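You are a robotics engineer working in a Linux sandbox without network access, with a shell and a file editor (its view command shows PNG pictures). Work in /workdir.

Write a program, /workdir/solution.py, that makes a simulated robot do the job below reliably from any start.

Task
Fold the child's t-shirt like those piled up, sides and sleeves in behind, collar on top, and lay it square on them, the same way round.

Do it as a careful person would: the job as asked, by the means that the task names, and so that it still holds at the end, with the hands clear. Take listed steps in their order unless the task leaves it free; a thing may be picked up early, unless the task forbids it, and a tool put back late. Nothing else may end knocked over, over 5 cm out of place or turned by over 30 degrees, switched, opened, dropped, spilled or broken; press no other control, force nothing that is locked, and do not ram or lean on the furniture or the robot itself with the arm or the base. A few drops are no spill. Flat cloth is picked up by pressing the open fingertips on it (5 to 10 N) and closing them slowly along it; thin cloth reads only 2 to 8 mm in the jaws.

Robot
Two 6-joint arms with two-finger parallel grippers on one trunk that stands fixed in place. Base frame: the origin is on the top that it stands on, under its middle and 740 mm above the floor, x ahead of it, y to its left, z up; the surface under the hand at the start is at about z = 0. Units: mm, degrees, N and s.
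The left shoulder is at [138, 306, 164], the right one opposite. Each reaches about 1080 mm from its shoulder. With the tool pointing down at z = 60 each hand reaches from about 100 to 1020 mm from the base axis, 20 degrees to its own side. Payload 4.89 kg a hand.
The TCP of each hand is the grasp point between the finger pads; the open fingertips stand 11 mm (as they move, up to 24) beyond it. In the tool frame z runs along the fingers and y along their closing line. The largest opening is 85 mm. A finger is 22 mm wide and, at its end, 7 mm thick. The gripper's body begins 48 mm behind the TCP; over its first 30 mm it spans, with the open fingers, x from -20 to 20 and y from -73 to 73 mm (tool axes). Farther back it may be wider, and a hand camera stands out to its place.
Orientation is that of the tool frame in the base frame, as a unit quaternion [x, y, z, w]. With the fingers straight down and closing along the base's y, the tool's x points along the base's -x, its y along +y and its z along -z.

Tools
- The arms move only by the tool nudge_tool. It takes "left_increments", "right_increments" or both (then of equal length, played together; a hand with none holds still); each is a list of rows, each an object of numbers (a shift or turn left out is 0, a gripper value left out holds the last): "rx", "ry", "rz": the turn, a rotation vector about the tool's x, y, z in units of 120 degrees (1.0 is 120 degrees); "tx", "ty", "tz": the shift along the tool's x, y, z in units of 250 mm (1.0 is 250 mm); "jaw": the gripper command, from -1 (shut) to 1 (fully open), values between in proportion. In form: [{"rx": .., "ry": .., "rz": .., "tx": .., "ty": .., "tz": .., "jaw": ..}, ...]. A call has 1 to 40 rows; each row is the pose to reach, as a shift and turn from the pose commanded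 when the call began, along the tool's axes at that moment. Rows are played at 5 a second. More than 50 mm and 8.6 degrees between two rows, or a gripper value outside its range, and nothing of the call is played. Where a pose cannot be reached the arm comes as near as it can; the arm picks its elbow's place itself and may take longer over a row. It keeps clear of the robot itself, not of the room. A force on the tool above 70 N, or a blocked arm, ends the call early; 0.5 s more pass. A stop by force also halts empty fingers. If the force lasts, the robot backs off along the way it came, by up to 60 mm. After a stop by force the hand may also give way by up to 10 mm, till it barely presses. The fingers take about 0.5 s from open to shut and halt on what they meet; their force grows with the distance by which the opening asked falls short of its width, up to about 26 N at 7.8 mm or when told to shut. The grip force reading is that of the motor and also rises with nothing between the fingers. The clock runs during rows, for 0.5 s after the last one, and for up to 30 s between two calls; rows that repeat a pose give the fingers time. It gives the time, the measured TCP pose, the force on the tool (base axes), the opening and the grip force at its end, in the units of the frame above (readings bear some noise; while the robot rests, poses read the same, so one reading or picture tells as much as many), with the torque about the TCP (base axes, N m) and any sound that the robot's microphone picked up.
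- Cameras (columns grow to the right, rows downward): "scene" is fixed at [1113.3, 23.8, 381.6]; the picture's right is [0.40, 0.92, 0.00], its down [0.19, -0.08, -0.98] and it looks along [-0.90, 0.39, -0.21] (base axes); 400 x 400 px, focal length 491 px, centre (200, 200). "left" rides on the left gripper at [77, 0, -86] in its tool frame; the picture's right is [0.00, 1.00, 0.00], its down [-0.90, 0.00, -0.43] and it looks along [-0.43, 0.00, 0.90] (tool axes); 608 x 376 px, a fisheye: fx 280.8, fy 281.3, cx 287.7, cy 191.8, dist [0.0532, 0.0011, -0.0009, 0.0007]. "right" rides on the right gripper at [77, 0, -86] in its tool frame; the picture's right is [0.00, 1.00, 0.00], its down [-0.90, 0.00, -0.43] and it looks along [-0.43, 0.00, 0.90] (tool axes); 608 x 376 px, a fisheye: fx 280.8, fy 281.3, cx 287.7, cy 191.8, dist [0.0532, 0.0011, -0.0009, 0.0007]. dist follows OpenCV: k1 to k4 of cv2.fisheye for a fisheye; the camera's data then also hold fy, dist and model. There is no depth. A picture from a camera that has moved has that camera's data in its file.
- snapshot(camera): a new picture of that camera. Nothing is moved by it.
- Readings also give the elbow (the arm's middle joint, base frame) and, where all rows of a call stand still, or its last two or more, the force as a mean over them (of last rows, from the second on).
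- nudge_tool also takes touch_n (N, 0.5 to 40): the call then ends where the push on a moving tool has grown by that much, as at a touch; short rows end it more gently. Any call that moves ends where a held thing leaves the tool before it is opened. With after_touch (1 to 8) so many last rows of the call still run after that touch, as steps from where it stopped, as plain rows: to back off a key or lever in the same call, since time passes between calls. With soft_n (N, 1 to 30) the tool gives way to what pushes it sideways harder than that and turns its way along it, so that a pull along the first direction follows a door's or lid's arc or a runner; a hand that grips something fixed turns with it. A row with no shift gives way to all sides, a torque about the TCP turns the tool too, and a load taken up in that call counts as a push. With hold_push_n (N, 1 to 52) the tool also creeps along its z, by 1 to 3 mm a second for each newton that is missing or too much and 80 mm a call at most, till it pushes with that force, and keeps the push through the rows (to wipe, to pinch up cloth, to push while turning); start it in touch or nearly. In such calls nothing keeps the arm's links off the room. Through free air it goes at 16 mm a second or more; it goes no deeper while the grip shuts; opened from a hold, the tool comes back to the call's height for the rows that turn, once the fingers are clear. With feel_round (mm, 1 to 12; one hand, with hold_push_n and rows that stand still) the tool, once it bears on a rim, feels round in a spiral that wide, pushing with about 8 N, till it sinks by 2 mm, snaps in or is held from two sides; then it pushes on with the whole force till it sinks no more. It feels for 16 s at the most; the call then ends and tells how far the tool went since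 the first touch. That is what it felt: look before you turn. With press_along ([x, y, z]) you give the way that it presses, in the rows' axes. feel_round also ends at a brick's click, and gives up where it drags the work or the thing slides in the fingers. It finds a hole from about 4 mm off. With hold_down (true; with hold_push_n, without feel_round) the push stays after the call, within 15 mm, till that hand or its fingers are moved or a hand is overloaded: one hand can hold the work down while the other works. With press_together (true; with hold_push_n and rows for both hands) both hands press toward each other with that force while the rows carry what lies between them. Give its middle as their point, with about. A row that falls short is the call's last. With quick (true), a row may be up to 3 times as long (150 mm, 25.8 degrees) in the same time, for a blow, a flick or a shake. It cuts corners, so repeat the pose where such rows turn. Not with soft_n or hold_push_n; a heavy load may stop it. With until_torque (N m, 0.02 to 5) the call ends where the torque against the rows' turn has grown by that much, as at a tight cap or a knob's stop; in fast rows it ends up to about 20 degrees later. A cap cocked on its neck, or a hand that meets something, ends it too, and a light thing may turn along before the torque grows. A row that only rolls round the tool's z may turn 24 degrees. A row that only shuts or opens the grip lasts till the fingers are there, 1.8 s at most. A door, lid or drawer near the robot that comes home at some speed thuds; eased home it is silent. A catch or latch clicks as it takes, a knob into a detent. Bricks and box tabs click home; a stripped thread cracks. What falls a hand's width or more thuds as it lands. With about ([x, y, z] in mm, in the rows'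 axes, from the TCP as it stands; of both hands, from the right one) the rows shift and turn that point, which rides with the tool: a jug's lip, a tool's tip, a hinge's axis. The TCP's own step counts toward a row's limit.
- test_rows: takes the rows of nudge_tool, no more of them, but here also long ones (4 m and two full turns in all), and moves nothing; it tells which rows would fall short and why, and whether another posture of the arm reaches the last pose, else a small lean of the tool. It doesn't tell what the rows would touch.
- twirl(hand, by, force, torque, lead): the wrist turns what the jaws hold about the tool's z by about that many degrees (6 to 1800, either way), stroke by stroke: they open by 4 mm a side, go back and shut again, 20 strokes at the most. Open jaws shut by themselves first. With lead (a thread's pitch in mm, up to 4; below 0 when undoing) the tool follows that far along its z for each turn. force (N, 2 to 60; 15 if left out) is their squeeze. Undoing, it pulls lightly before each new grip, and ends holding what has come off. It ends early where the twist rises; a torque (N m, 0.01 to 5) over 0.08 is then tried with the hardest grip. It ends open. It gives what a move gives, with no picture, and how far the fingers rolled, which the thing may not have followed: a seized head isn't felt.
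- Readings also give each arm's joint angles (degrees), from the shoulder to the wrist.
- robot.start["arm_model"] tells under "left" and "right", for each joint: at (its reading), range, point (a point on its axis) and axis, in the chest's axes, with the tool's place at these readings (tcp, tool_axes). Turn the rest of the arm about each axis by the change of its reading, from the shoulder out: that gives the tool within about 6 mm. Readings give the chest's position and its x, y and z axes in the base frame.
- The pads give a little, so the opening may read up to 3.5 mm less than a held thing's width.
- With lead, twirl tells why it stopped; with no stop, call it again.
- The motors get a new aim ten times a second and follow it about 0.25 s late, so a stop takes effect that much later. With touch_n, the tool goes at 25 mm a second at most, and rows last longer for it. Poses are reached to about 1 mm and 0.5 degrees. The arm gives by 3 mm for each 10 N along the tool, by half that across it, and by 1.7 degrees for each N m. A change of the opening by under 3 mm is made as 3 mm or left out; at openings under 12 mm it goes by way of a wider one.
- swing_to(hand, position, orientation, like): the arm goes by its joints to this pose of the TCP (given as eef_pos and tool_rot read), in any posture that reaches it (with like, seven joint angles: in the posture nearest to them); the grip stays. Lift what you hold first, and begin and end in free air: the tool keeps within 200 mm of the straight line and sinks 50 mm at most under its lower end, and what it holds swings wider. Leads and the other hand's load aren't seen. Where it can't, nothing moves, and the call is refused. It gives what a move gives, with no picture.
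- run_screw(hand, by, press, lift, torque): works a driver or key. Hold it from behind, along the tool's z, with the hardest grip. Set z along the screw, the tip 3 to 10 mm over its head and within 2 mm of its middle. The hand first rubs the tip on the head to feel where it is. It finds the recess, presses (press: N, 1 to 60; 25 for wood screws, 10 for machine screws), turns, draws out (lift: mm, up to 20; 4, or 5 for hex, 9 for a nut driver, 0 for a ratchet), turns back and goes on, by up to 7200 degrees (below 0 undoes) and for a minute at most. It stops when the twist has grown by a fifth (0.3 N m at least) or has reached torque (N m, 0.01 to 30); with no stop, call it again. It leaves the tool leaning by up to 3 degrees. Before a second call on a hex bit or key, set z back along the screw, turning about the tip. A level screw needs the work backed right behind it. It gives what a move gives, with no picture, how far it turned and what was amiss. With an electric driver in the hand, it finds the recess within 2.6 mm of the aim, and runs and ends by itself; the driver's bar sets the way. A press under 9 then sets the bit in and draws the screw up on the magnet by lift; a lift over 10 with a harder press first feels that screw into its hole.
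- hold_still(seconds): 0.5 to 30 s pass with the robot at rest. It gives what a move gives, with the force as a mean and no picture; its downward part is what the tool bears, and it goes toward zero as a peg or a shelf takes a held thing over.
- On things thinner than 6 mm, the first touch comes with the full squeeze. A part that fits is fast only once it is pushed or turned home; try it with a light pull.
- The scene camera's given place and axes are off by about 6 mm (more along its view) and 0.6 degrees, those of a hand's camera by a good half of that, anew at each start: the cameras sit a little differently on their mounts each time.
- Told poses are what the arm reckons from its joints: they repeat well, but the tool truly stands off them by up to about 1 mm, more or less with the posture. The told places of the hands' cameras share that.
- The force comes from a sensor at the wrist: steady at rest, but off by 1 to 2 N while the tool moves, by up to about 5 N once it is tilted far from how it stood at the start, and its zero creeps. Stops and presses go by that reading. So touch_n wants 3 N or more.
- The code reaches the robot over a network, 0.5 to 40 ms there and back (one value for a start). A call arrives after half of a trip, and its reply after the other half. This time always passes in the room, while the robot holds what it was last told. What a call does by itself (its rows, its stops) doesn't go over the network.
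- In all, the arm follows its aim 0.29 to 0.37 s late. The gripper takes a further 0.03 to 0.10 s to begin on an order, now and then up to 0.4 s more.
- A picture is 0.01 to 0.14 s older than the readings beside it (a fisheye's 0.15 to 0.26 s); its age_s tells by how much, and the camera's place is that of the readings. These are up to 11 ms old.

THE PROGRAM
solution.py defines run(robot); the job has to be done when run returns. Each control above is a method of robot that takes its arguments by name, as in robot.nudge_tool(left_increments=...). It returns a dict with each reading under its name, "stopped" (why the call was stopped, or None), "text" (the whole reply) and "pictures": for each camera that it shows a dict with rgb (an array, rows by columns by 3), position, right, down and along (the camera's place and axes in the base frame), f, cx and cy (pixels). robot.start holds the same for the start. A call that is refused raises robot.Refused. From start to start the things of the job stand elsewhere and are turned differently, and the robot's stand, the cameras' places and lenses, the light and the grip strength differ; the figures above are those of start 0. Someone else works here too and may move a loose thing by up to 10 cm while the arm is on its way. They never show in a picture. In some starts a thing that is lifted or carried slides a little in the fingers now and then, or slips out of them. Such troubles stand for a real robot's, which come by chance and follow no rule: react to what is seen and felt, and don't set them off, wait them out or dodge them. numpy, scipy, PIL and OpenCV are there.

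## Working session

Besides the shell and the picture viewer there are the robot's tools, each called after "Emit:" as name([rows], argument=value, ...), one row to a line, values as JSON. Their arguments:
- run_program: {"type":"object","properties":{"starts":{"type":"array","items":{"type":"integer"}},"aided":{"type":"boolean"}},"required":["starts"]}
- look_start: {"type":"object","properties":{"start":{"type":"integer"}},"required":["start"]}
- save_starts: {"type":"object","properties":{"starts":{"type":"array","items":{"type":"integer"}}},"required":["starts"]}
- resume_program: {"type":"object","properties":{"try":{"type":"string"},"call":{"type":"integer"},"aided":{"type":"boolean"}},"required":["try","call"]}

Start 0 reads:
clock: 0.0
left_eef_pos: [428.8, 509.4, 362.0]
left_tool_rot: [0.0, 1.0, 0.0, 0.0]
left_contact_force: [0.0, 0.0, 0.0]
left_moment: [0.0, 0.0, 0.0]
left_width: 85.2
left_grip_force: 0.1
left_joint angles: [-34.2, -18.5, 0.0, 103.1, 84.6, 90.0, -34.2]
left_elbow: [-48.2, 338.0, 567.1]
right_eef_pos: [467.0, 83.1, 343.1]
right_tool_rot: [0.0, 1.0, 0.0, 0.0]
right_contact_force: [0.0, 0.0, 0.0]
right_moment: [0.0, 0.0, 0.0]
right_width: 85.2
right_grip_force: 0.1
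right_joint angles: [39.1, 19.5, 0.0, 67.5, 87.0, 90.0, 39.1]
right_elbow: [166.0, -325.1, 564.9]
chest position: [0.0, -0.0, 164.0]
chest axes: [[1.0, 0.0004, 0.0], [-0.0004, 1.0, 0.0], [0.0, 0.0, 1.0]]
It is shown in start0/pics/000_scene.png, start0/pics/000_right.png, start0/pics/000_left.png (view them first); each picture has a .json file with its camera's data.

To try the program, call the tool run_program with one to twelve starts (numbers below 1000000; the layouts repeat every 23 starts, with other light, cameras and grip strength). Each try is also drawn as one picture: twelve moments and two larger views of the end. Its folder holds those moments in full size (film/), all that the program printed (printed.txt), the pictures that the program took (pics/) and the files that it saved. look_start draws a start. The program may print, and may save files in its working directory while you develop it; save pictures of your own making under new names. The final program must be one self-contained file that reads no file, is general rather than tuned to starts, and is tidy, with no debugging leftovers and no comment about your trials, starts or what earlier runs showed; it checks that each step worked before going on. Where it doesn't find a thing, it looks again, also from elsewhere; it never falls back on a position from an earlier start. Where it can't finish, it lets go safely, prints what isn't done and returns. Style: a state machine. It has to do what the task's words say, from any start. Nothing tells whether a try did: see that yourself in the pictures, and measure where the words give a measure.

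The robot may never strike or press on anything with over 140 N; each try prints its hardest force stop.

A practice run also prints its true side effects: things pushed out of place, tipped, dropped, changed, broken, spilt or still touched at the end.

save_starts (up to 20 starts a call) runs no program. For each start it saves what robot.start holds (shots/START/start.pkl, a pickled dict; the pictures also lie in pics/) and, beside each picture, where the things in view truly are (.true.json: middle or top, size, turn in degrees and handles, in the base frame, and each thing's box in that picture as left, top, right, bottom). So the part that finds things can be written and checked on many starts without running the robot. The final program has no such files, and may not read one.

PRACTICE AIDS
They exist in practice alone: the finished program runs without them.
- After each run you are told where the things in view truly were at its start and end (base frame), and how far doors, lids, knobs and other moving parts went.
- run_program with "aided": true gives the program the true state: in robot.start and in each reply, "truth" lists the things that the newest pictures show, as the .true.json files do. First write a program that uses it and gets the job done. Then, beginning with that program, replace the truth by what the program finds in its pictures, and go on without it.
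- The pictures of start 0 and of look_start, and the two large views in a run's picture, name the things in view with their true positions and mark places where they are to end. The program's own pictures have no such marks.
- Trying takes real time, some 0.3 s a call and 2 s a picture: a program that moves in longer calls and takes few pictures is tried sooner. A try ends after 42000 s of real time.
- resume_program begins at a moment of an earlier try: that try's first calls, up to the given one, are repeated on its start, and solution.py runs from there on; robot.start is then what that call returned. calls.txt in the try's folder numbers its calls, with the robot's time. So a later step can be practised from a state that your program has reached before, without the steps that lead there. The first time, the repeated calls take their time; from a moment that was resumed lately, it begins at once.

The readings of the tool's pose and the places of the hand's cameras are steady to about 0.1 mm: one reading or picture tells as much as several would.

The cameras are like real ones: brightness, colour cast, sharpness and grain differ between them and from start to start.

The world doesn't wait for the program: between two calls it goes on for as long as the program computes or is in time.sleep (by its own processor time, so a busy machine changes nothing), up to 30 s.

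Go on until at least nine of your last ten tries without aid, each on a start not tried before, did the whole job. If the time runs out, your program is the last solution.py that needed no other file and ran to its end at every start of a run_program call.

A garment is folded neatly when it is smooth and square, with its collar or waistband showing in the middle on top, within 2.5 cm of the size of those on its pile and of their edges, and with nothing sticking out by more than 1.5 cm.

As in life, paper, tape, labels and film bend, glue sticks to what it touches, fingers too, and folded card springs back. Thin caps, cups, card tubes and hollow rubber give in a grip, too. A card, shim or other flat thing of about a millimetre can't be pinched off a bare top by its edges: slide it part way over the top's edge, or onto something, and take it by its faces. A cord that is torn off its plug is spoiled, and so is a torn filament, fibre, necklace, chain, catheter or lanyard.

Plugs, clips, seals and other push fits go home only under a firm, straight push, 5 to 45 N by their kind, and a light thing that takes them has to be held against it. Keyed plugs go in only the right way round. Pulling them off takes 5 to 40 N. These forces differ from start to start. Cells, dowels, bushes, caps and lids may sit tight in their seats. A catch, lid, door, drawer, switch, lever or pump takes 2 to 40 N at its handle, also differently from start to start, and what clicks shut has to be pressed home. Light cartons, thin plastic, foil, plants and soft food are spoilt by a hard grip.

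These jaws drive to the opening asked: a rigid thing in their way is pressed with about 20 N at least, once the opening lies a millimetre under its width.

```bash
cd /workdir; ls -laR . | head -50; cat start0/pics/*.json; nproc; free -g; python3 -c "import cv2, numpy, scipy; print(cv2.__version__, numpy.__version__, scipy.__version__)"
```

```text
.:
total 16
drwxr-xr-x  4 agent agent 4096 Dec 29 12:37 .
drwxr-xr-x 22 root  root  4096 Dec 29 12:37 ..
drwxr-xr-x  2 agent agent 4096 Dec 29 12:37 pics
drwxr-xr-x  3 agent agent 4096 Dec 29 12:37 start0

./pics:
total 8
drwxr-xr-x 2 agent agent 4096 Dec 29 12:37 .
drwxr-xr-x 4 agent agent 4096 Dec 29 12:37 ..

./start0:
total 12
drwxr-xr-x 3 agent agent 4096 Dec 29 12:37 .
drwxr-xr-x 4 agent agent 4096 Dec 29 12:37 ..
drwxr-xr-x 2 agent agent 4096 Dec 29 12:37 pics

./start0/pics:
total 928
drwxr-xr-x 2 agent agent   4096 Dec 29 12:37 .
drwxr-xr-x 3 agent agent   4096 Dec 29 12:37 ..
-rw-r--r-- 1 agent agent    269 Jan  1  1970 000_left.json
-rw-r--r-- 1 agent agent 336506 Jan  1  1970 000_left.png
-rw-r--r-- 1 agent agent    269 Jan  1  1970 000_right.json
-rw-r--r-- 1 agent agent 330656 Jan  1  1970 000_right.png
-rw-r--r-- 1 agent agent    192 Jan  1  1970 000_scene.json
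-rw-r--r-- 1 agent agent 255838 Jan  1  1970 000_scene.png
{"position": [352.5, 509.0, 447.6], "right": [-0.0002, 1.0, 0.0009], "down": [0.9025, -0.0003, 0.4305], "along": [0.4306, 0.0009, -0.9025], "f": 280.8, "cx": 287.7, "cy": 191.8, "fy": 281.3, "dist": [0.0532, 0.0011, -0.0009, 0.0007], "model": "fisheye", "age_s": 0.168}{"position": [389.6, 83.8, 428.4], "right": [0.0015, 1.0, -0.0003], "down": [0.9023, -0.0012, 0.4311], "along": [0.4311, -0.0009, -0.9023], "f": 280.8, "cx": 287.7, "cy": 191.8, "fy": 281.3, "dist": [0.0532, 0.0011, -0.0009, 0.0007], "model": "fisheye", "age_s": 0.186}{"position": [1113.3, 23.8, 381.6], "right": [0.3951, 0.9186, 0.0], "down": [0.1904, -0.0819, -0.9783], "along": [-0.8987, 0.3865, -0.2073], "f": 491.4, "cx": 200.0, "cy": 200.0, "age_s": 0.1}2
               total        used        free      shared  buff/cache   available
Mem:               3           0           3           0           0           3
Swap:              0           0           0
4.12.0 2.3.5 1.16.1
```

View /workdir/start0/pics/000_scene.png

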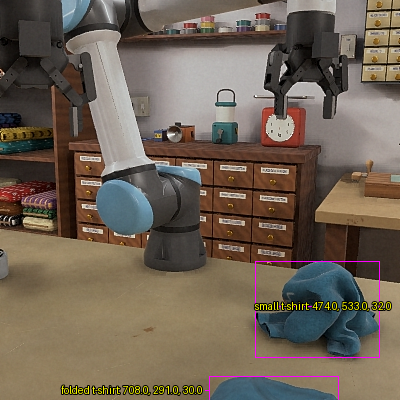

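View /workdir/start0/pics/000_right.png

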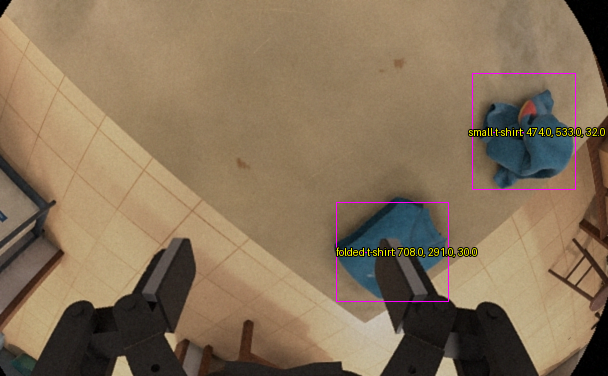

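View /workdir/start0/pics/000_left.png

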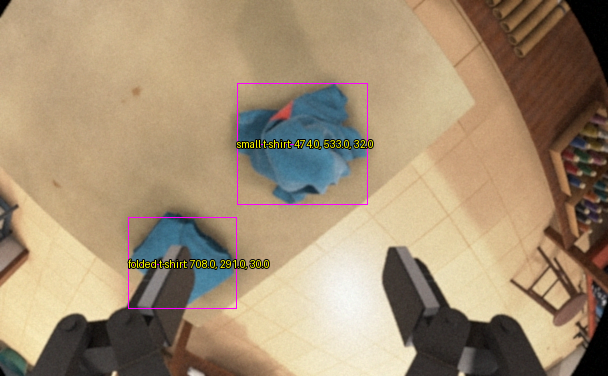

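Emit:
save_starts(starts=[0,1,2,3,4,5,6,7,8,9,10,11,12,13,14,15,16,17,18,19])

```text
shots/0: start.pkl, pics/000_scene.true.json, pics/000_right.true.json, pics/000_left.true.json
shots/1: start.pkl, pics/000_scene.true.json, pics/000_right.true.json, pics/000_left.true.json
shots/2: start.pkl, pics/000_scene.true.json, pics/000_right.true.json, pics/000_left.true.json
shots/3: start.pkl, pics/000_scene.true.json, pics/000_right.true.json, pics/000_left.true.json
shots/4: start.pkl, pics/000_scene.true.json, pics/000_right.true.json, pics/000_left.true.json
shots/5: start.pkl, pics/000_scene.true.json, pics/000_right.true.json, pics/000_left.true.json
shots/6: start.pkl, pics/000_scene.true.json, pics/000_right.true.json, pics/000_left.true.json
shots/7: start.pkl, pics/000_scene.true.json, pics/000_right.true.json, pics/000_left.true.json
shots/8: start.pkl, pics/000_scene.true.json, pics/000_right.true.json, pics/000_left.true.json
shots/9: start.pkl, pics/000_scene.true.json, pics/000_right.true.json, pics/000_left.true.json
shots/10: start.pkl, pics/000_scene.true.json, pics/000_right.true.json, pics/000_left.true.json
shots/11: start.pkl, pics/000_scene.true.json, pics/000_right.true.json, pics/000_left.true.json
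shots/12: start.pkl, pics/000_scene.true.json, pics/000_right.true.json, pics/000_left.true.json
shots/13: start.pkl, pics/000_scene.true.json, pics/000_right.true.json, pics/000_left.true.json
shots/14: start.pkl, pics/000_scene.true.json, pics/000_right.true.json, pics/000_left.true.json
shots/15: start.pkl, pics/000_scene.true.json, pics/000_right.true.json, pics/000_left.true.json
shots/16: start.pkl, pics/000_scene.true.json, pics/000_right.true.json, pics/000_left.true.json
shots/17: start.pkl, pics/000_scene.true.json, pics/000_right.true.json, pics/000_left.true.json
shots/18: start.pkl, pics/000_scene.true.json, pics/000_right.true.json, pics/000_left.true.json
shots/19: start.pkl, pics/000_scene.true.json, pics/000_right.true.json, pics/000_left.true.json
```

Emit:
look_start(start=1)

```text
clock: 0.0
left_eef_pos: [371.1, 477.5, 270.1]
left_tool_rot: [0.0, 1.0, 0.0, 0.001]
left_contact_force: [0.0, 0.0, 0.0]
left_moment: [0.0, 0.0, 0.0]
left_width: 85.0
left_grip_force: 0.1
left_joint angles: [-35.5, -28.9, 0.0, 122.4, 93.7, 90.0, -35.5]
left_elbow: [-103.0, 295.1, 536.1]
right_eef_pos: [561.1, 1.8, 320.4]
right_tool_rot: [0.0, 1.0, 0.0, 0.0]
right_contact_force: [0.0, 0.0, 0.0]
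right_moment: [0.0, 0.0, 0.0]
right_width: 85.0
right_grip_force: 0.0
right_joint angles: [28.3, 20.5, 0.0, 69.4, 90.0, 90.0, 28.3]
right_elbow: [188.0, -342.9, 562.0]
chest position: [-0.1, 0.0, 163.8]
chest axes: [[1.0, 0.0, 0.0], [0.0, 1.0, 0.0], [0.0, 0.0, 1.0]]
pictures: runs/002_start1/pics/000_scene.png, runs/002_start1/pics/000_right.png, runs/002_start1/pics/000_left.png
```

```bash
cd /workdir; ls -R shots/0 runs; cat shots/0/pics/*.true.json; echo; python3 -c "
import pickle
d=pickle.load(open('shots/0/start.pkl','rb'))
for k,v in d.items():
    if k=='pictures':
        for c,p in v.items(): print(c,{a:(b.shape if a=='rgb' else b) for a,b in p.items()})
    else: print(k,repr(v))
"
```

```text
runs:
002_start1

runs/002_start1:
pics

runs/002_start1/pics:
000_left.json
000_left.png
000_right.json
000_right.png
000_scene.json
000_scene.png

shots/0:
pics
start.pkl

shots/0/pics:
000_left.json
000_left.png
000_left.true.json
000_right.json
000_right.png
000_right.true.json
000_scene.json
000_scene.png
000_scene.true.json
{"time_s": 0.0, "things": [{"name": "small t-shirt", "centre": [474.0, 533.0, 32.0], "corners": [[491.0, 638.0, 14.0], [375.0, 580.0, 2.0], [425.0, 432.0, 11.0], [580.0, 506.0, 5.0]], "top_z": 108.0, "own_corners": [[561.0, 481.0, 6.0], [511.0, 555.0, 2.0], [479.0, 635.0, 3.0], [428.0, 444.0, 1.0]], "lies_open": 0.23, "neck": [380.0, 583.0, 9.0], "box": [237, 83, 367, 204]}, {"name": "folded t-shirt", "centre": [708.0, 291.0, 30.0], "size": [180.0, 199.0, 20.0], "yaw": 42.0, "tilt": 0, "foot_top_z": [20.0, 41.0], "box": [128, 217, 236, 308]}]}{"time_s": 0.0, "things": [{"name": "small t-shirt", "centre": [474.0, 533.0, 32.0], "corners": [[491.0, 638.0, 14.0], [375.0, 580.0, 2.0], [425.0, 432.0, 11.0], [580.0, 506.0, 5.0]], "top_z": 108.0, "own_corners":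 [[561.0, 481.0, 6.0], [511.0, 555.0, 2.0], [479.0, 635.0, 3.0], [428.0, 444.0, 1.0]], "lies_open": 0.23, "neck": [380.0, 583.0, 9.0], "box": [472, 73, 575, 189]}, {"name": "folded t-shirt", "centre": [708.0, 291.0, 30.0], "size": [180.0, 199.0, 20.0], "yaw": 42.0, "tilt": 0, "foot_top_z": [20.0, 41.0], "box": [336, 202, 448, 301]}]}{"time_s": 0.0, "things": [{"name": "small t-shirt", "centre": [474.0, 533.0, 32.0], "corners": [[491.0, 638.0, 14.0], [375.0, 580.0, 2.0], [425.0, 432.0, 11.0], [580.0, 506.0, 5.0]], "top_z": 108.0, "own_corners": [[561.0, 481.0, 6.0], [511.0, 555.0, 2.0], [479.0, 635.0, 3.0], [428.0, 444.0, 1.0]], "lies_open": 0.23, "neck": [380.0, 583.0, 9.0], "box": [255, 261, 379, 357]}, {"name": "folded t-shirt", "centre": [708.0, 291.0, 30.0], "size": [180.0, 199.0, 20.0], "yaw": 42.0, "tilt": 0, "foot_top_z": [20.0, 41.0], "box": [209, 376, 338, 400]}]}
stopped None
text 'clock: 0.0\nleft_eef_pos: [428.8, 509.4, 362.0]\nleft_tool_rot: [0.0, 1.0, 0.0, 0.0]\nleft_contact_force: [0.0, 0.0, 0.0]\nleft_moment: [0.0, 0.0, 0.0]\nleft_width: 85.2\nleft_grip_force: 0.1\nleft_joint angles: [-34.2, -18.5, 0.0, 103.1, 84.6, 90.0, -34.2]\nleft_elbow: [-48.2, 338.0, 567.1]\nright_eef_pos: [467.0, 83.1, 343.1]\nright_tool_rot: [0.0, 1.0, 0.0, 0.0]\nright_contact_force: [0.0, 0.0, 0.0]\nright_moment: [0.0, 0.0, 0.0]\nright_width: 85.2\nright_grip_force: 0.1\nright_joint angles: [39.1, 19.5, 0.0, 67.5, 87.0, 90.0, 39.1]\nright_elbow: [166.0, -325.1, 564.9]\nchest position: [0.0, -0.0, 164.0]\nchest axes: [[1.0, 0.0004, 0.0], [-0.0004, 1.0, 0.0], [0.0, 0.0, 1.0]]'
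clock 0.0
left_eef_pos [428.8, 509.4, 362.0]
left_tool_rot [0.0, 1.0, 0.0, 0.0]
left_contact_force [0.0, 0.0, 0.0]
left_moment [0.0, 0.0, 0.0]
left_width 85.2
left_grip_force 0.1
left_joint angles [-34.2, -18.5, 0.0, 103.1, 84.6, 90.0, -34.2]
left_elbow [-48.2, 338.0, 567.1]
right_eef_pos [467.0, 83.1, 343.1]
right_tool_rot [0.0, 1.0, 0.0, 0.0]
right_contact_force [0.0, 0.0, 0.0]
right_moment [0.0, 0.0, 0.0]
right_width 85.2
right_grip_force 0.1
right_joint angles [39.1, 19.5, 0.0, 67.5, 87.0, 90.0, 39.1]
right_elbow [166.0, -325.1, 564.9]
chest position [0.0, -0.0, 164.0]
chest axes [[1.0, 0.0004, 0.0], [-0.0004, 1.0, 0.0], [0.0, 0.0, 1.0]]
scene {'position': array([1113.3,   23.8,  381.6]), 'right': array([0.3951, 0.9186, 0.    ]), 'down': array([ 0.1904, -0.0819, -0.9783]), 'along': array([-0.8987,  0.3865, -0.2073]), 'f': 491.4, 'cx': 200.0, 'cy': 200.0, 'age_s': 0.1, 'rgb': (400, 400, 3)}
right {'position': array([389.6,  83.8, 428.4]), 'right': array([ 1.5e-03,  1.0e+00, -3.0e-04]), 'down': array([ 0.9023, -0.0012,  0.4311]), 'along': array([ 4.311e-01, -9.000e-04, -9.023e-01]), 'f': 280.8, 'cx': 287.7, 'cy': 191.8, 'fy': 281.3, 'dist': array([ 0.0532,  0.0011, -0.0009,  0.0007]), 'model': 'fisheye', 'age_s': 0.186, 'rgb': (376, 608, 3)}
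left {'position': array([352.5, 509. , 447.6]), 'right': array([-2.e-04,  1.e+00,  9.e-04]), 'down': array([ 9.025e-01, -3.000e-04,  4.305e-01]), 'along': array([ 4.306e-01,  9.000e-04, -9.025e-01]), 'f': 280.8, 'cx': 287.7, 'cy': 191.8, 'fy': 281.3, 'dist': array([ 0.0532,  0.0011, -0.0009,  0.0007]), 'model': 'fisheye', 'age_s': 0.168, 'rgb': (376, 608, 3)}
arm_model {'left': {'at': [-34.22, -18.52, 0.0, 103.08, 84.59, 90.04, -34.2], 'range': [[-170.0, 170.0], [-95.0, 112.0], [0.0, 0.0], [2.0, 164.0], [-66.0, 273.0], [-170.0, 170.0], [-175.0, 175.0]], 'point': [[60.0, 420.0, 0.0], [137.6, 305.9, 0.0], [137.6, 305.9, 0.0], [-47.7, 338.3, 403.0], [275.0, 557.8, 440.1], [346.4, 452.8, 440.1], [429.1, 509.1, 340.2]], 'axis': [[0.0, 0.0, -1.0], [-0.5624, 0.8269, 0.0], [0.0, 0.0, 0.0], [-0.5624, 0.8269, 0.0], [0.5624, -0.8269, 0.0], [0.8269, 0.5624, 0.0004], [0.0001, -0.0008, 1.0]], 'slides': [False, False, False, False, False, False, False], 'tcp': [429.1, 509.2, 198.1], 'tool_axes': [[-1.0, -0.0005, 0.0001], [-0.0005, 1.0, 0.0008], [-0.0001, 0.0008, -1.0]]}, 'right': {'at': [39.07, 19.47, 0.0, 67.55, 87.01, 90.05, 39.13], 'range': [[-170.0, 170.0], [-95.0, 112.0], [0.0, 0.0], [2.0, 164.0], [-66.0, 273.0], [-170.0, 170.0], [-175.0, 175.0]], 'point': [[60.0, -420.0, 0.0], [-27.0, -312.9, 0.0], [-27.0, -312.9, 0.0], [165.5, -325.3, 400.7], [469.5, -78.5, 421.2], [389.4, 20.1, 421.2], [467.1, 83.0, 321.1]], 'axis': [[0.0, 0.0, 1.0], [-0.6303, 0.7763, 0.0], [0.0, 0.0, 0.0], [-0.6303, 0.7763, 0.0], [0.6303, -0.7763, 0.0], [-0.7763, -0.6303, 0.0001], [0.0005, -0.0007, -1.0]], 'slides': [False, False, False, False, False, False, False], 'tcp': [467.2, 82.9, 179.1], 'tool_axes': [[-1.0, 0.001, -0.0005], [0.001, 1.0, -0.0007], [0.0005, -0.0007, -1.0]]}}
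```

Emit:
save_starts(starts=[20,21,22,23,24,25,46,47])

```text
shots/20: start.pkl, pics/000_scene.true.json, pics/000_right.true.json, pics/000_left.true.json
shots/21: start.pkl, pics/000_scene.true.json, pics/000_right.true.json, pics/000_left.true.json
shots/22: start.pkl, pics/000_scene.true.json, pics/000_right.true.json, pics/000_left.true.json
shots/23: start.pkl, pics/000_scene.true.json, pics/000_right.true.json, pics/000_left.true.json
shots/24: start.pkl, pics/000_scene.true.json, pics/000_right.true.json, pics/000_left.true.json
shots/25: start.pkl, pics/000_scene.true.json, pics/000_right.true.json, pics/000_left.true.json
shots/46: start.pkl, pics/000_scene.true.json, pics/000_right.true.json, pics/000_left.true.json
shots/47: start.pkl, pics/000_scene.true.json, pics/000_right.true.json, pics/000_left.true.json
```

```bash
cd /workdir; mkdir -p dev view; cat > dev/overview.py <<'E'
import pickle,json,numpy as np,cv2,glob,os
ss=sorted(int(s) for s in os.listdir('shots'))
ims=[]
for s in ss:
    d=pickle.load(open(f'shots/{s}/start.pkl','rb'))
    th={}
    for c in ['left','right','scene']:
        for t in json.load(open(f'shots/{s}/pics/000_{c}.true.json'))['things']: th[t['name']]=t
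    print(s,d['left_eef_pos'],d['right_eef_pos'],d['pictures']['scene']['position'], d['arm_model']['left']['point'][0], d['arm_model']['right']['point'][0])
    for n,t in th.items(): print('    ',{k:v for k,v in t.items() if k not in('box','corners')})
    p=d['pictures']
    im=np.hstack([cv2.resize(p['scene']['rgb'],(376,376)),p['right']['rgb'],p['left']['rgb']])
    im=cv2.putText(im.copy(),str(s),(5,30),0,1,(255,255,0),2)
    ims.append(im)
for k in range(0,len(ims),6):
    cv2.imwrite(f'view/ov{k//6}.png',cv2.resize(np.vstack(ims[k:k+6]),None,fx=.8,fy=.8,interpolation=cv2.INTER_AREA)[:,:,::-1])
E
python3 dev/overview.py; pip list 2>/dev/null; which gcc g++ cc clang
```

```text
0 [428.8, 509.4, 362.0] [467.0, 83.1, 343.1] [1113.3   23.8  381.6] [60.0, 420.0, 0.0] [60.0, -420.0, 0.0]
     {'name': 'small t-shirt', 'centre': [474.0, 533.0, 32.0], 'top_z': 108.0, 'own_corners': [[561.0, 481.0, 6.0], [511.0, 555.0, 2.0], [479.0, 635.0, 3.0], [428.0, 444.0, 1.0]], 'lies_open': 0.23, 'neck': [380.0, 583.0, 9.0]}
     {'name': 'folded t-shirt', 'centre': [708.0, 291.0, 30.0], 'size': [180.0, 199.0, 20.0], 'yaw': 42.0, 'tilt': 0, 'foot_top_z': [20.0, 41.0]}
1 [371.1, 477.5, 270.1] [561.1, 1.8, 320.4] [-65.  690.1 486.2] [60.0, 420.0, 0.0] [60.0, -420.0, 0.0]
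     {'name': 'small t-shirt', 'centre': [481.0, 508.0, 32.0], 'top_z': 108.0, 'own_corners': [[582.0, 496.0, 6.0], [505.0, 542.0, 2.0], [444.0, 602.0, 3.0], [476.0, 407.0, 1.0]], 'lies_open': 0.23, 'neck': [375.0, 514.0, 9.0]}
     {'name': 'folded t-shirt', 'centre': [671.0, 316.0, 10.0], 'size': [180.0, 199.0, 20.0], 'yaw': 55.0, 'tilt': 0, 'foot_top_z': [-2.0, 22.0]}
2 [444.7, 526.5, 306.5] [474.1, 31.1, 283.8] [1035.9  801.6  378.3] [60.0, 420.0, 0.0] [60.0, -420.0, 0.0]
     {'name': 'small t-shirt', 'centre': [529.0, 561.0, 32.0], 'top_z': 108.0, 'own_corners': [[616.0, 509.0, 6.0], [566.0, 583.0, 2.0], [534.0, 663.0, 3.0], [483.0, 472.0, 1.0]], 'lies_open': 0.23, 'neck': [436.0, 611.0, 9.0]}
     {'name': 'folded t-shirt', 'centre': [687.0, 338.0, 10.0], 'size': [180.0, 199.0, 20.0], 'yaw': 52.0, 'tilt': 0, 'foot_top_z': [-2.0, 22.0]}
3 [508.9, 538.1, 291.8] [467.2, 83.9, 297.1] [1011.  -148.2  395.5] [60.0, 420.0, 0.0] [60.0, -420.0, 0.0]
     {'name': 'small t-shirt', 'centre': [488.0, 551.0, 32.0], 'top_z': 108.0, 'own_corners': [[570.0, 492.0, 6.0], [526.0, 570.0, 2.0], [502.0, 652.0, 3.0], [434.0, 466.0, 1.0]], 'lies_open': 0.23, 'neck': [399.0, 609.0, 9.0]}
     {'name': 'folded t-shirt', 'centre': [705.0, 286.0, 10.0], 'size': [180.0, 199.0, 20.0], 'yaw': 52.0, 'tilt': 0, 'foot_top_z': [-2.0, 22.0]}
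4 [417.7, 496.9, 277.3] [386.8, 39.6, 367.8] [1119.3   -8.   330.5] [60.0, 420.0, 0.0] [60.0, -420.0, 0.0]
     {'name': 'small t-shirt', 'centre': [484.0, 547.0, 32.0], 'top_z': 108.0, 'own_corners': [[576.0, 504.0, 6.0], [519.0, 572.0, 2.0], [479.0, 648.0, 3.0], [448.0, 453.0, 1.0]], 'lies_open': 0.23, 'neck': [386.0, 586.0, 9.0]}
     {'name': 'folded t-shirt', 'centre': [719.0, 300.0, 10.0], 'size': [180.0, 199.0, 20.0], 'yaw': 37.0, 'tilt': 0, 'foot_top_z': [-2.0, 22.0]}
5 [559.9, -28.0, 342.1] [428.9, -635.7, 338.6] [1124.2  119.2  371.6] [60.0, 420.0, 0.0] [60.0, -420.0, 0.0]
     {'name': 'small t-shirt', 'centre': [522.0, -255.0, 32.0], 'top_z': 108.0, 'own_corners': [[447.0, -323.0, 6.0], [532.0, -296.0, 2.0], [618.0, -290.0, 3.0], [450.0, -184.0, 1.0]], 'lies_open': 0.23, 'neck': [597.0, -180.0, 9.0]}
     {'name': 'folded t-shirt', 'centre': [326.0, -500.0, 10.0], 'size': [180.0, 199.0, 20.0], 'yaw': -49.0, 'tilt': 0, 'foot_top_z': [-2.0, 22.0]}
6 [558.5, -50.8, 307.9] [528.9, -611.2, 333.2] [1088.5   91.9  506.8] [60.0, 420.0, 0.0] [60.0, -420.0, 0.0]
     {'name': 'small t-shirt', 'centre': [623.0, -423.0, 32.0], 'top_z': 108.0, 'own_corners': [[554.0, -498.0, 6.0], [636.0, -464.0, 2.0], [721.0, -449.0, 3.0], [544.0, -360.0, 1.0]], 'lies_open': 0.23, 'neck': [690.0, -342.0, 9.0]}
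     {'name': 'folded t-shirt', 'centre': [393.0, -634.0, 10.0], 'size': [180.0, 199.0, 20.0], 'yaw': -48.0, 'tilt': 0, 'foot_top_z': [-2.0, 22.0]}
7 [356.1, 500.7, 326.7] [474.7, 5.6, 332.6] [1186.6  254.7  472. ] [60.0, 420.0, 0.0] [60.0, -420.0, 0.0]
     {'name': 'small t-shirt', 'centre': [477.0, 497.0, 32.0], 'top_z': 108.0, 'own_corners': [[574.0, 467.0, 6.0], [507.0, 527.0, 2.0], [457.0, 596.0, 3.0], [454.0, 399.0, 1.0]], 'lies_open': 0.23, 'neck': [374.0, 522.0, 9.0]}
8 [461.3, 617.4, 364.7] [474.3, 29.9, 269.0] [1038.3 -136.1  466.9] [60.0, 420.0, 0.0] [60.0, -420.0, 0.0]
     {'name': 'small t-shirt', 'centre': [497.0, 547.0, 32.0], 'top_z': 108.0, 'own_corners': [[591.0, 509.0, 6.0], [531.0, 574.0, 2.0], [487.0, 648.0, 3.0], [466.0, 451.0, 1.0]], 'lies_open': 0.23, 'neck': [397.0, 581.0, 9.0]}
     {'name': 'folded t-shirt', 'centre': [663.0, 332.0, 10.0], 'size': [180.0, 199.0, 20.0], 'yaw': 46.0, 'tilt': 0, 'foot_top_z': [-2.0, 22.0]}
9 [465.3, -92.9, 281.7] [342.6, -523.4, 268.7] [957.7 143.6 316.8] [60.0, 420.0, 0.0] [60.0, -420.0, 0.0]
     {'name': 'small t-shirt', 'centre': [602.0, -412.0, 32.0], 'top_z': 108.0, 'own_corners': [[556.0, -503.0, 6.0], [626.0, -448.0, 2.0], [703.0, -410.0, 3.0], [509.0, -373.0, 1.0]], 'lies_open': 0.23, 'neck': [644.0, -315.0, 9.0]}
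     {'name': 'folded t-shirt', 'centre': [401.0, -604.0, 10.0], 'size': [180.0, 199.0, 20.0], 'yaw': -46.0, 'tilt': 0, 'foot_top_z': [-2.0, 22.0]}
10 [432.2, 611.7, 311.2] [473.2, 39.2, 303.0] [1107.7  565.1  501.3] [60.0, 420.0, 0.0] [60.0, -420.0, 0.0]
     {'name': 'small t-shirt', 'centre': [468.0, 515.0, 32.0], 'top_z': 108.0, 'own_corners': [[541.0, 444.0, 6.0], [509.0, 527.0, 2.0], [497.0, 613.0, 3.0], [403.0, 439.0, 1.0]], 'lies_open': 0.23, 'neck': [389.0, 585.0, 9.0]}
     {'name': 'folded t-shirt', 'centre': [705.0, 279.0, 10.0], 'size': [180.0, 199.0, 20.0], 'yaw': 53.0, 'tilt': 0, 'foot_top_z': [-2.0, 22.0]}
11 [523.9, 558.3, 266.2] [388.1, 15.0, 349.1] [1057.   568.   526.1] [60.0, 420.0, 0.0] [60.0, -420.0, 0.0]
     {'name': 'small t-shirt', 'centre': [189.0, 210.0, 32.0], 'top_z': 108.0, 'own_corners': [[270.0, 149.0, 6.0], [228.0, 228.0, 2.0], [205.0, 311.0, 3.0], [134.0, 126.0, 1.0]], 'lies_open': 0.23, 'neck': [102.0, 270.0, 9.0]}
     {'name': 'folded t-shirt', 'centre': [388.0, 38.0, 10.0], 'size': [180.0, 199.0, 20.0], 'yaw': 25.0, 'tilt': 0, 'foot_top_z': [-2.0, 22.0]}
12 [383.3, -62.5, 332.6] [421.3, -581.5, 279.1] [ -35.9 -861.1  440.8] [60.0, 420.0, 0.0] [60.0, -420.0, 0.0]
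     {'name': 'small t-shirt', 'centre': [556.0, -315.0, 32.0], 'top_z': 107.0, 'own_corners': [[505.0, -403.0, 6.0], [578.0, -352.0, 2.0], [657.0, -319.0, 3.0], [465.0, -271.0, 1.0]], 'lies_open': 0.23, 'neck': [604.0, -221.0, 9.0]}
     {'name': 'folded t-shirt', 'centre': [325.0, -487.0, 10.0], 'size': [180.0, 199.0, 20.0], 'yaw': -47.0, 'tilt': 0, 'foot_top_z': [-2.0, 22.0]}
13 [405.8, 456.3, 370.5] [474.7, 16.4, 321.1] [1067.6  287.3  529.8] [60.0, 420.0, 0.0] [60.0, -420.0, 0.0]
     {'name': 'small t-shirt', 'centre': [208.0, 184.0, 32.0], 'top_z': 108.0, 'own_corners': [[298.0, 136.0, 6.0], [244.0, 207.0, 2.0], [208.0, 285.0, 3.0], [166.0, 92.0, 1.0]], 'lies_open': 0.23, 'neck': [112.0, 229.0, 9.0]}
     {'name': 'folded t-shirt', 'centre': [420.0, 55.0, 10.0], 'size': [180.0, 199.0, 20.0], 'yaw': 46.0, 'tilt': 0, 'foot_top_z': [-2.0, 22.0]}
14 [466.5, 652.2, 270.0] [386.8, 33.5, 323.4] [950.2 896.4 362.4] [60.0, 420.0, 0.0] [60.0, -420.0, 0.0]
     {'name': 'small t-shirt', 'centre': [482.0, 544.0, 32.0], 'top_z': 108.0, 'own_corners': [[579.0, 516.0, 6.0], [512.0, 574.0, 2.0], [461.0, 644.0, 3.0], [460.0, 446.0, 1.0]], 'lies_open': 0.23, 'neck': [379.0, 568.0, 10.0]}
15 [383.1, -65.0, 292.9] [407.6, -610.6, 325.4] [966.6  99.3 396. ] [60.0, 420.0, 0.0] [60.0, -420.0, 0.0]
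     {'name': 'small t-shirt', 'centre': [618.0, -416.0, 32.0], 'top_z': 108.0, 'own_corners': [[556.0, -496.0, 6.0], [635.0, -455.0, 2.0], [718.0, -432.0, 3.0], [534.0, -360.0, 1.0]], 'lies_open': 0.23, 'neck': [677.0, -328.0, 9.0]}
     {'name': 'folded t-shirt', 'centre': [387.0, -606.0, 10.0], 'size': [180.0, 199.0, 20.0], 'yaw': -63.0, 'tilt': 0, 'foot_top_z': [-2.0, 22.0]}
16 [424.5, 453.5, 362.5] [388.2, 17.5, 365.4] [ 37.5 876.1 432.1] [60.0, 420.0, 0.0] [60.0, -420.0, 0.0]
     {'name': 'small t-shirt', 'centre': [504.0, 484.0, 32.0], 'top_z': 108.0, 'own_corners': [[594.0, 436.0, 6.0], [540.0, 508.0, 2.0], [505.0, 586.0, 3.0], [463.0, 393.0, 1.0]], 'lies_open': 0.23, 'neck': [408.0, 529.0, 9.0]}
17 [385.2, -49.3, 346.6] [366.1, -553.9, 367.9] [-207.  -724.2  393. ] [60.0, 420.0, 0.0] [60.0, -420.0, 0.0]
     {'name': 'small t-shirt', 'centre': [515.0, -282.0, 32.0], 'top_z': 108.0, 'own_corners': [[448.0, -358.0, 6.0], [530.0, -322.0, 2.0], [614.0, -306.0, 3.0], [436.0, -220.0, 1.0]], 'lies_open': 0.23, 'neck': [581.0, -199.0, 9.0]}
     {'name': 'folded t-shirt', 'centre': [281.0, -496.0, 10.0], 'size': [180.0, 199.0, 20.0], 'yaw': -54.0, 'tilt': 0, 'foot_top_z': [-2.0, 22.0]}
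18 [385.9, -43.8, 304.7] [462.2, -614.1, 341.0] [1173.3 -359.3  339.8] [60.0, 420.0, 0.0] [60.0, -420.0, 0.0]
     {'name': 'small t-shirt', 'centre': [535.0, -257.0, 32.0], 'top_z': 108.0, 'own_corners': [[457.0, -321.0, 6.0], [544.0, -299.0, 2.0], [629.0, -296.0, 3.0], [467.0, -183.0, 1.0]], 'lies_open': 0.23, 'neck': [613.0, -185.0, 9.0]}
     {'name': 'folded t-shirt', 'centre': [290.0, -487.0, 10.0], 'size': [180.0, 199.0, 20.0], 'yaw': -43.0, 'tilt': 0, 'foot_top_z': [-2.0, 22.0]}
19 [474.0, -25.0, 287.4] [531.5, -597.4, 332.8] [ 987.9 -862.4  396.9] [60.0, 420.0, 0.0] [60.0, -420.0, 0.0]
     {'name': 'small t-shirt', 'centre': [528.0, -250.0, 32.0], 'top_z': 107.0, 'own_corners': [[479.0, -338.0, 6.0], [551.0, -286.0, 2.0], [630.0, -252.0, 3.0], [437.0, -206.0, 1.0]], 'lies_open': 0.23, 'neck': [575.0, -155.0, 9.0]}
     {'name': 'folded t-shirt', 'centre': [306.0, -485.0, 10.0], 'size': [180.0, 199.0, 20.0], 'yaw': -36.0, 'tilt': 0, 'foot_top_z': [-2.0, 22.0]}
20 [384.7, -54.5, 359.2] [397.0, -507.7, 309.7] [1151.5 -472.6  369. ] [60.0, 420.0, 0.0] [60.0, -420.0, 0.0]
     {'name': 'small t-shirt', 'centre': [571.0, -426.0, 32.0], 'top_z': 108.0, 'own_corners': [[528.0, -518.0, 6.0], [597.0, -460.0, 2.0], [673.0, -421.0, 3.0], [478.0, -389.0, 1.0]], 'lies_open': 0.23, 'neck': [612.0, -328.0, 9.0]}
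     {'name': 'folded t-shirt', 'centre': [396.0, -601.0, 10.0], 'size': [180.0, 199.0, 20.0], 'yaw': -50.0, 'tilt': 0, 'foot_top_z': [-2.0, 22.0]}
21 [467.0, -86.1, 315.9] [487.2, -618.0, 347.7] [1170.3 -583.4  353.1] [60.0, 420.0, 0.0] [60.0, -420.0, 0.0]
     {'name': 'small t-shirt', 'centre': [601.0, -324.0, 32.0], 'top_z': 108.0, 'own_corners': [[557.0, -415.0, 6.0], [626.0, -359.0, 2.0], [703.0, -320.0, 3.0], [508.0, -286.0, 1.0]], 'lies_open': 0.23, 'neck': [642.0, -226.0, 9.0]}
     {'name': 'folded t-shirt', 'centre': [382.0, -528.0, 10.0], 'size': [180.0, 199.0, 20.0], 'yaw': -30.0, 'tilt': 0, 'foot_top_z': [-2.0, 22.0]}
22 [388.5, -3.8, 360.3] [335.0, -520.8, 290.5] [1077.1 -371.7  390.1] [60.0, 420.0, 0.0] [60.0, -420.0, 0.0]
     {'name': 'small t-shirt', 'centre': [539.0, -255.0, 32.0], 'top_z': 108.0, 'own_corners': [[506.0, -351.0, 6.0], [568.0, -287.0, 2.0], [640.0, -239.0, 3.0], [442.0, -228.0, 1.0]], 'lies_open': 0.23, 'neck': [569.0, -153.0, 9.0]}
     {'name': 'folded t-shirt', 'centre': [288.0, -503.0, 10.0], 'size': [180.0, 199.0, 20.0], 'yaw': -33.0, 'tilt': 0, 'foot_top_z': [-2.0, 22.0]}
23 [362.8, 513.0, 292.4] [384.2, 59.0, 325.1] [ 588.9 -349.   453.8] [60.0, 420.0, 0.0] [60.0, -420.0, 0.0]
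     {'name': 'small t-shirt', 'centre': [474.0, 533.0, 32.0], 'top_z': 108.0, 'own_corners': [[561.0, 481.0, 6.0], [511.0, 555.0, 2.0], [479.0, 634.0, 3.0], [428.0, 444.0, 1.0]], 'lies_open': 0.23, 'neck': [380.0, 583.0, 9.0]}
24 [391.6, 511.2, 306.2] [471.6, 55.2, 273.9] [1105.6   31.6  386.2] [60.0, 420.0, 0.0] [60.0, -420.0, 0.0]
     {'name': 'small t-shirt', 'centre': [481.0, 508.0, 32.0], 'top_z': 108.0, 'own_corners': [[582.0, 496.0, 6.0], [505.0, 542.0, 2.0], [444.0, 602.0, 3.0], [476.0, 407.0, 1.0]], 'lies_open': 0.23, 'neck': [375.0, 514.0, 9.0]}
     {'name': 'folded t-shirt', 'centre': [671.0, 316.0, 10.0], 'size': [180.0, 199.0, 20.0], 'yaw': 55.0, 'tilt': 0, 'foot_top_z': [-2.0, 22.0]}
25 [453.8, 488.6, 287.8] [388.3, 17.2, 351.2] [1142.7   87.4  510.2] [60.0, 420.0, 0.0] [60.0, -420.0, 0.0]
     {'name': 'small t-shirt', 'centre': [529.0, 561.0, 32.0], 'top_z': 108.0, 'own_corners': [[616.0, 509.0, 6.0], [566.0, 583.0, 2.0], [534.0, 663.0, 3.0], [483.0, 472.0, 1.0]], 'lies_open': 0.23, 'neck': [436.0, 611.0, 9.0]}
     {'name': 'folded t-shirt', 'centre': [687.0, 338.0, 10.0], 'size': [180.0, 199.0, 20.0], 'yaw': 52.0, 'tilt': 0, 'foot_top_z': [-2.0, 22.0]}
46 [422.0, 526.7, 300.5] [466.8, 85.7, 334.2] [ 84.4 920.7 378. ] [60.0, 420.0, 0.0] [60.0, -420.0, 0.0]
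     {'name': 'small t-shirt', 'centre': [474.0, 533.0, 32.0], 'top_z': 108.0, 'own_corners': [[561.0, 481.0, 6.0], [511.0, 555.0, 2.0], [479.0, 635.0, 3.0], [428.0, 444.0, 1.0]], 'lies_open': 0.23, 'neck': [380.0, 583.0, 9.0]}
     {'name': 'folded t-shirt', 'centre': [708.0, 291.0, 30.0], 'size': [180.0, 199.0, 20.0], 'yaw': 42.0, 'tilt': 0, 'foot_top_z': [20.0, 41.0]}
47 [431.7, 667.4, 358.3] [386.3, 44.5, 331.4] [1065.4  673.8  514.2] [60.0, 420.0, 0.0] [60.0, -420.0, 0.0]
     {'name': 'small t-shirt', 'centre': [481.0, 508.0, 32.0], 'top_z': 108.0, 'own_corners': [[581.0, 496.0, 6.0], [505.0, 543.0, 2.0], [443.0, 602.0, 3.0], [476.0, 407.0, 1.0]], 'lies_open': 0.23, 'neck': [375.0, 514.0, 9.0]}which: no gcc in (/usr/local/sbin:/usr/local/bin:/usr/sbin:/usr/bin:/sbin:/bin)
which: no g++ in (/usr/local/sbin:/usr/local/bin:/usr/sbin:/usr/bin:/sbin:/bin)
which: no cc in (/usr/local/sbin:/usr/local/bin:/usr/sbin:/usr/bin:/sbin:/bin)
which: no clang in (/usr/local/sbin:/usr/local/bin:/usr/sbin:/usr/bin:/sbin:/bin)
```

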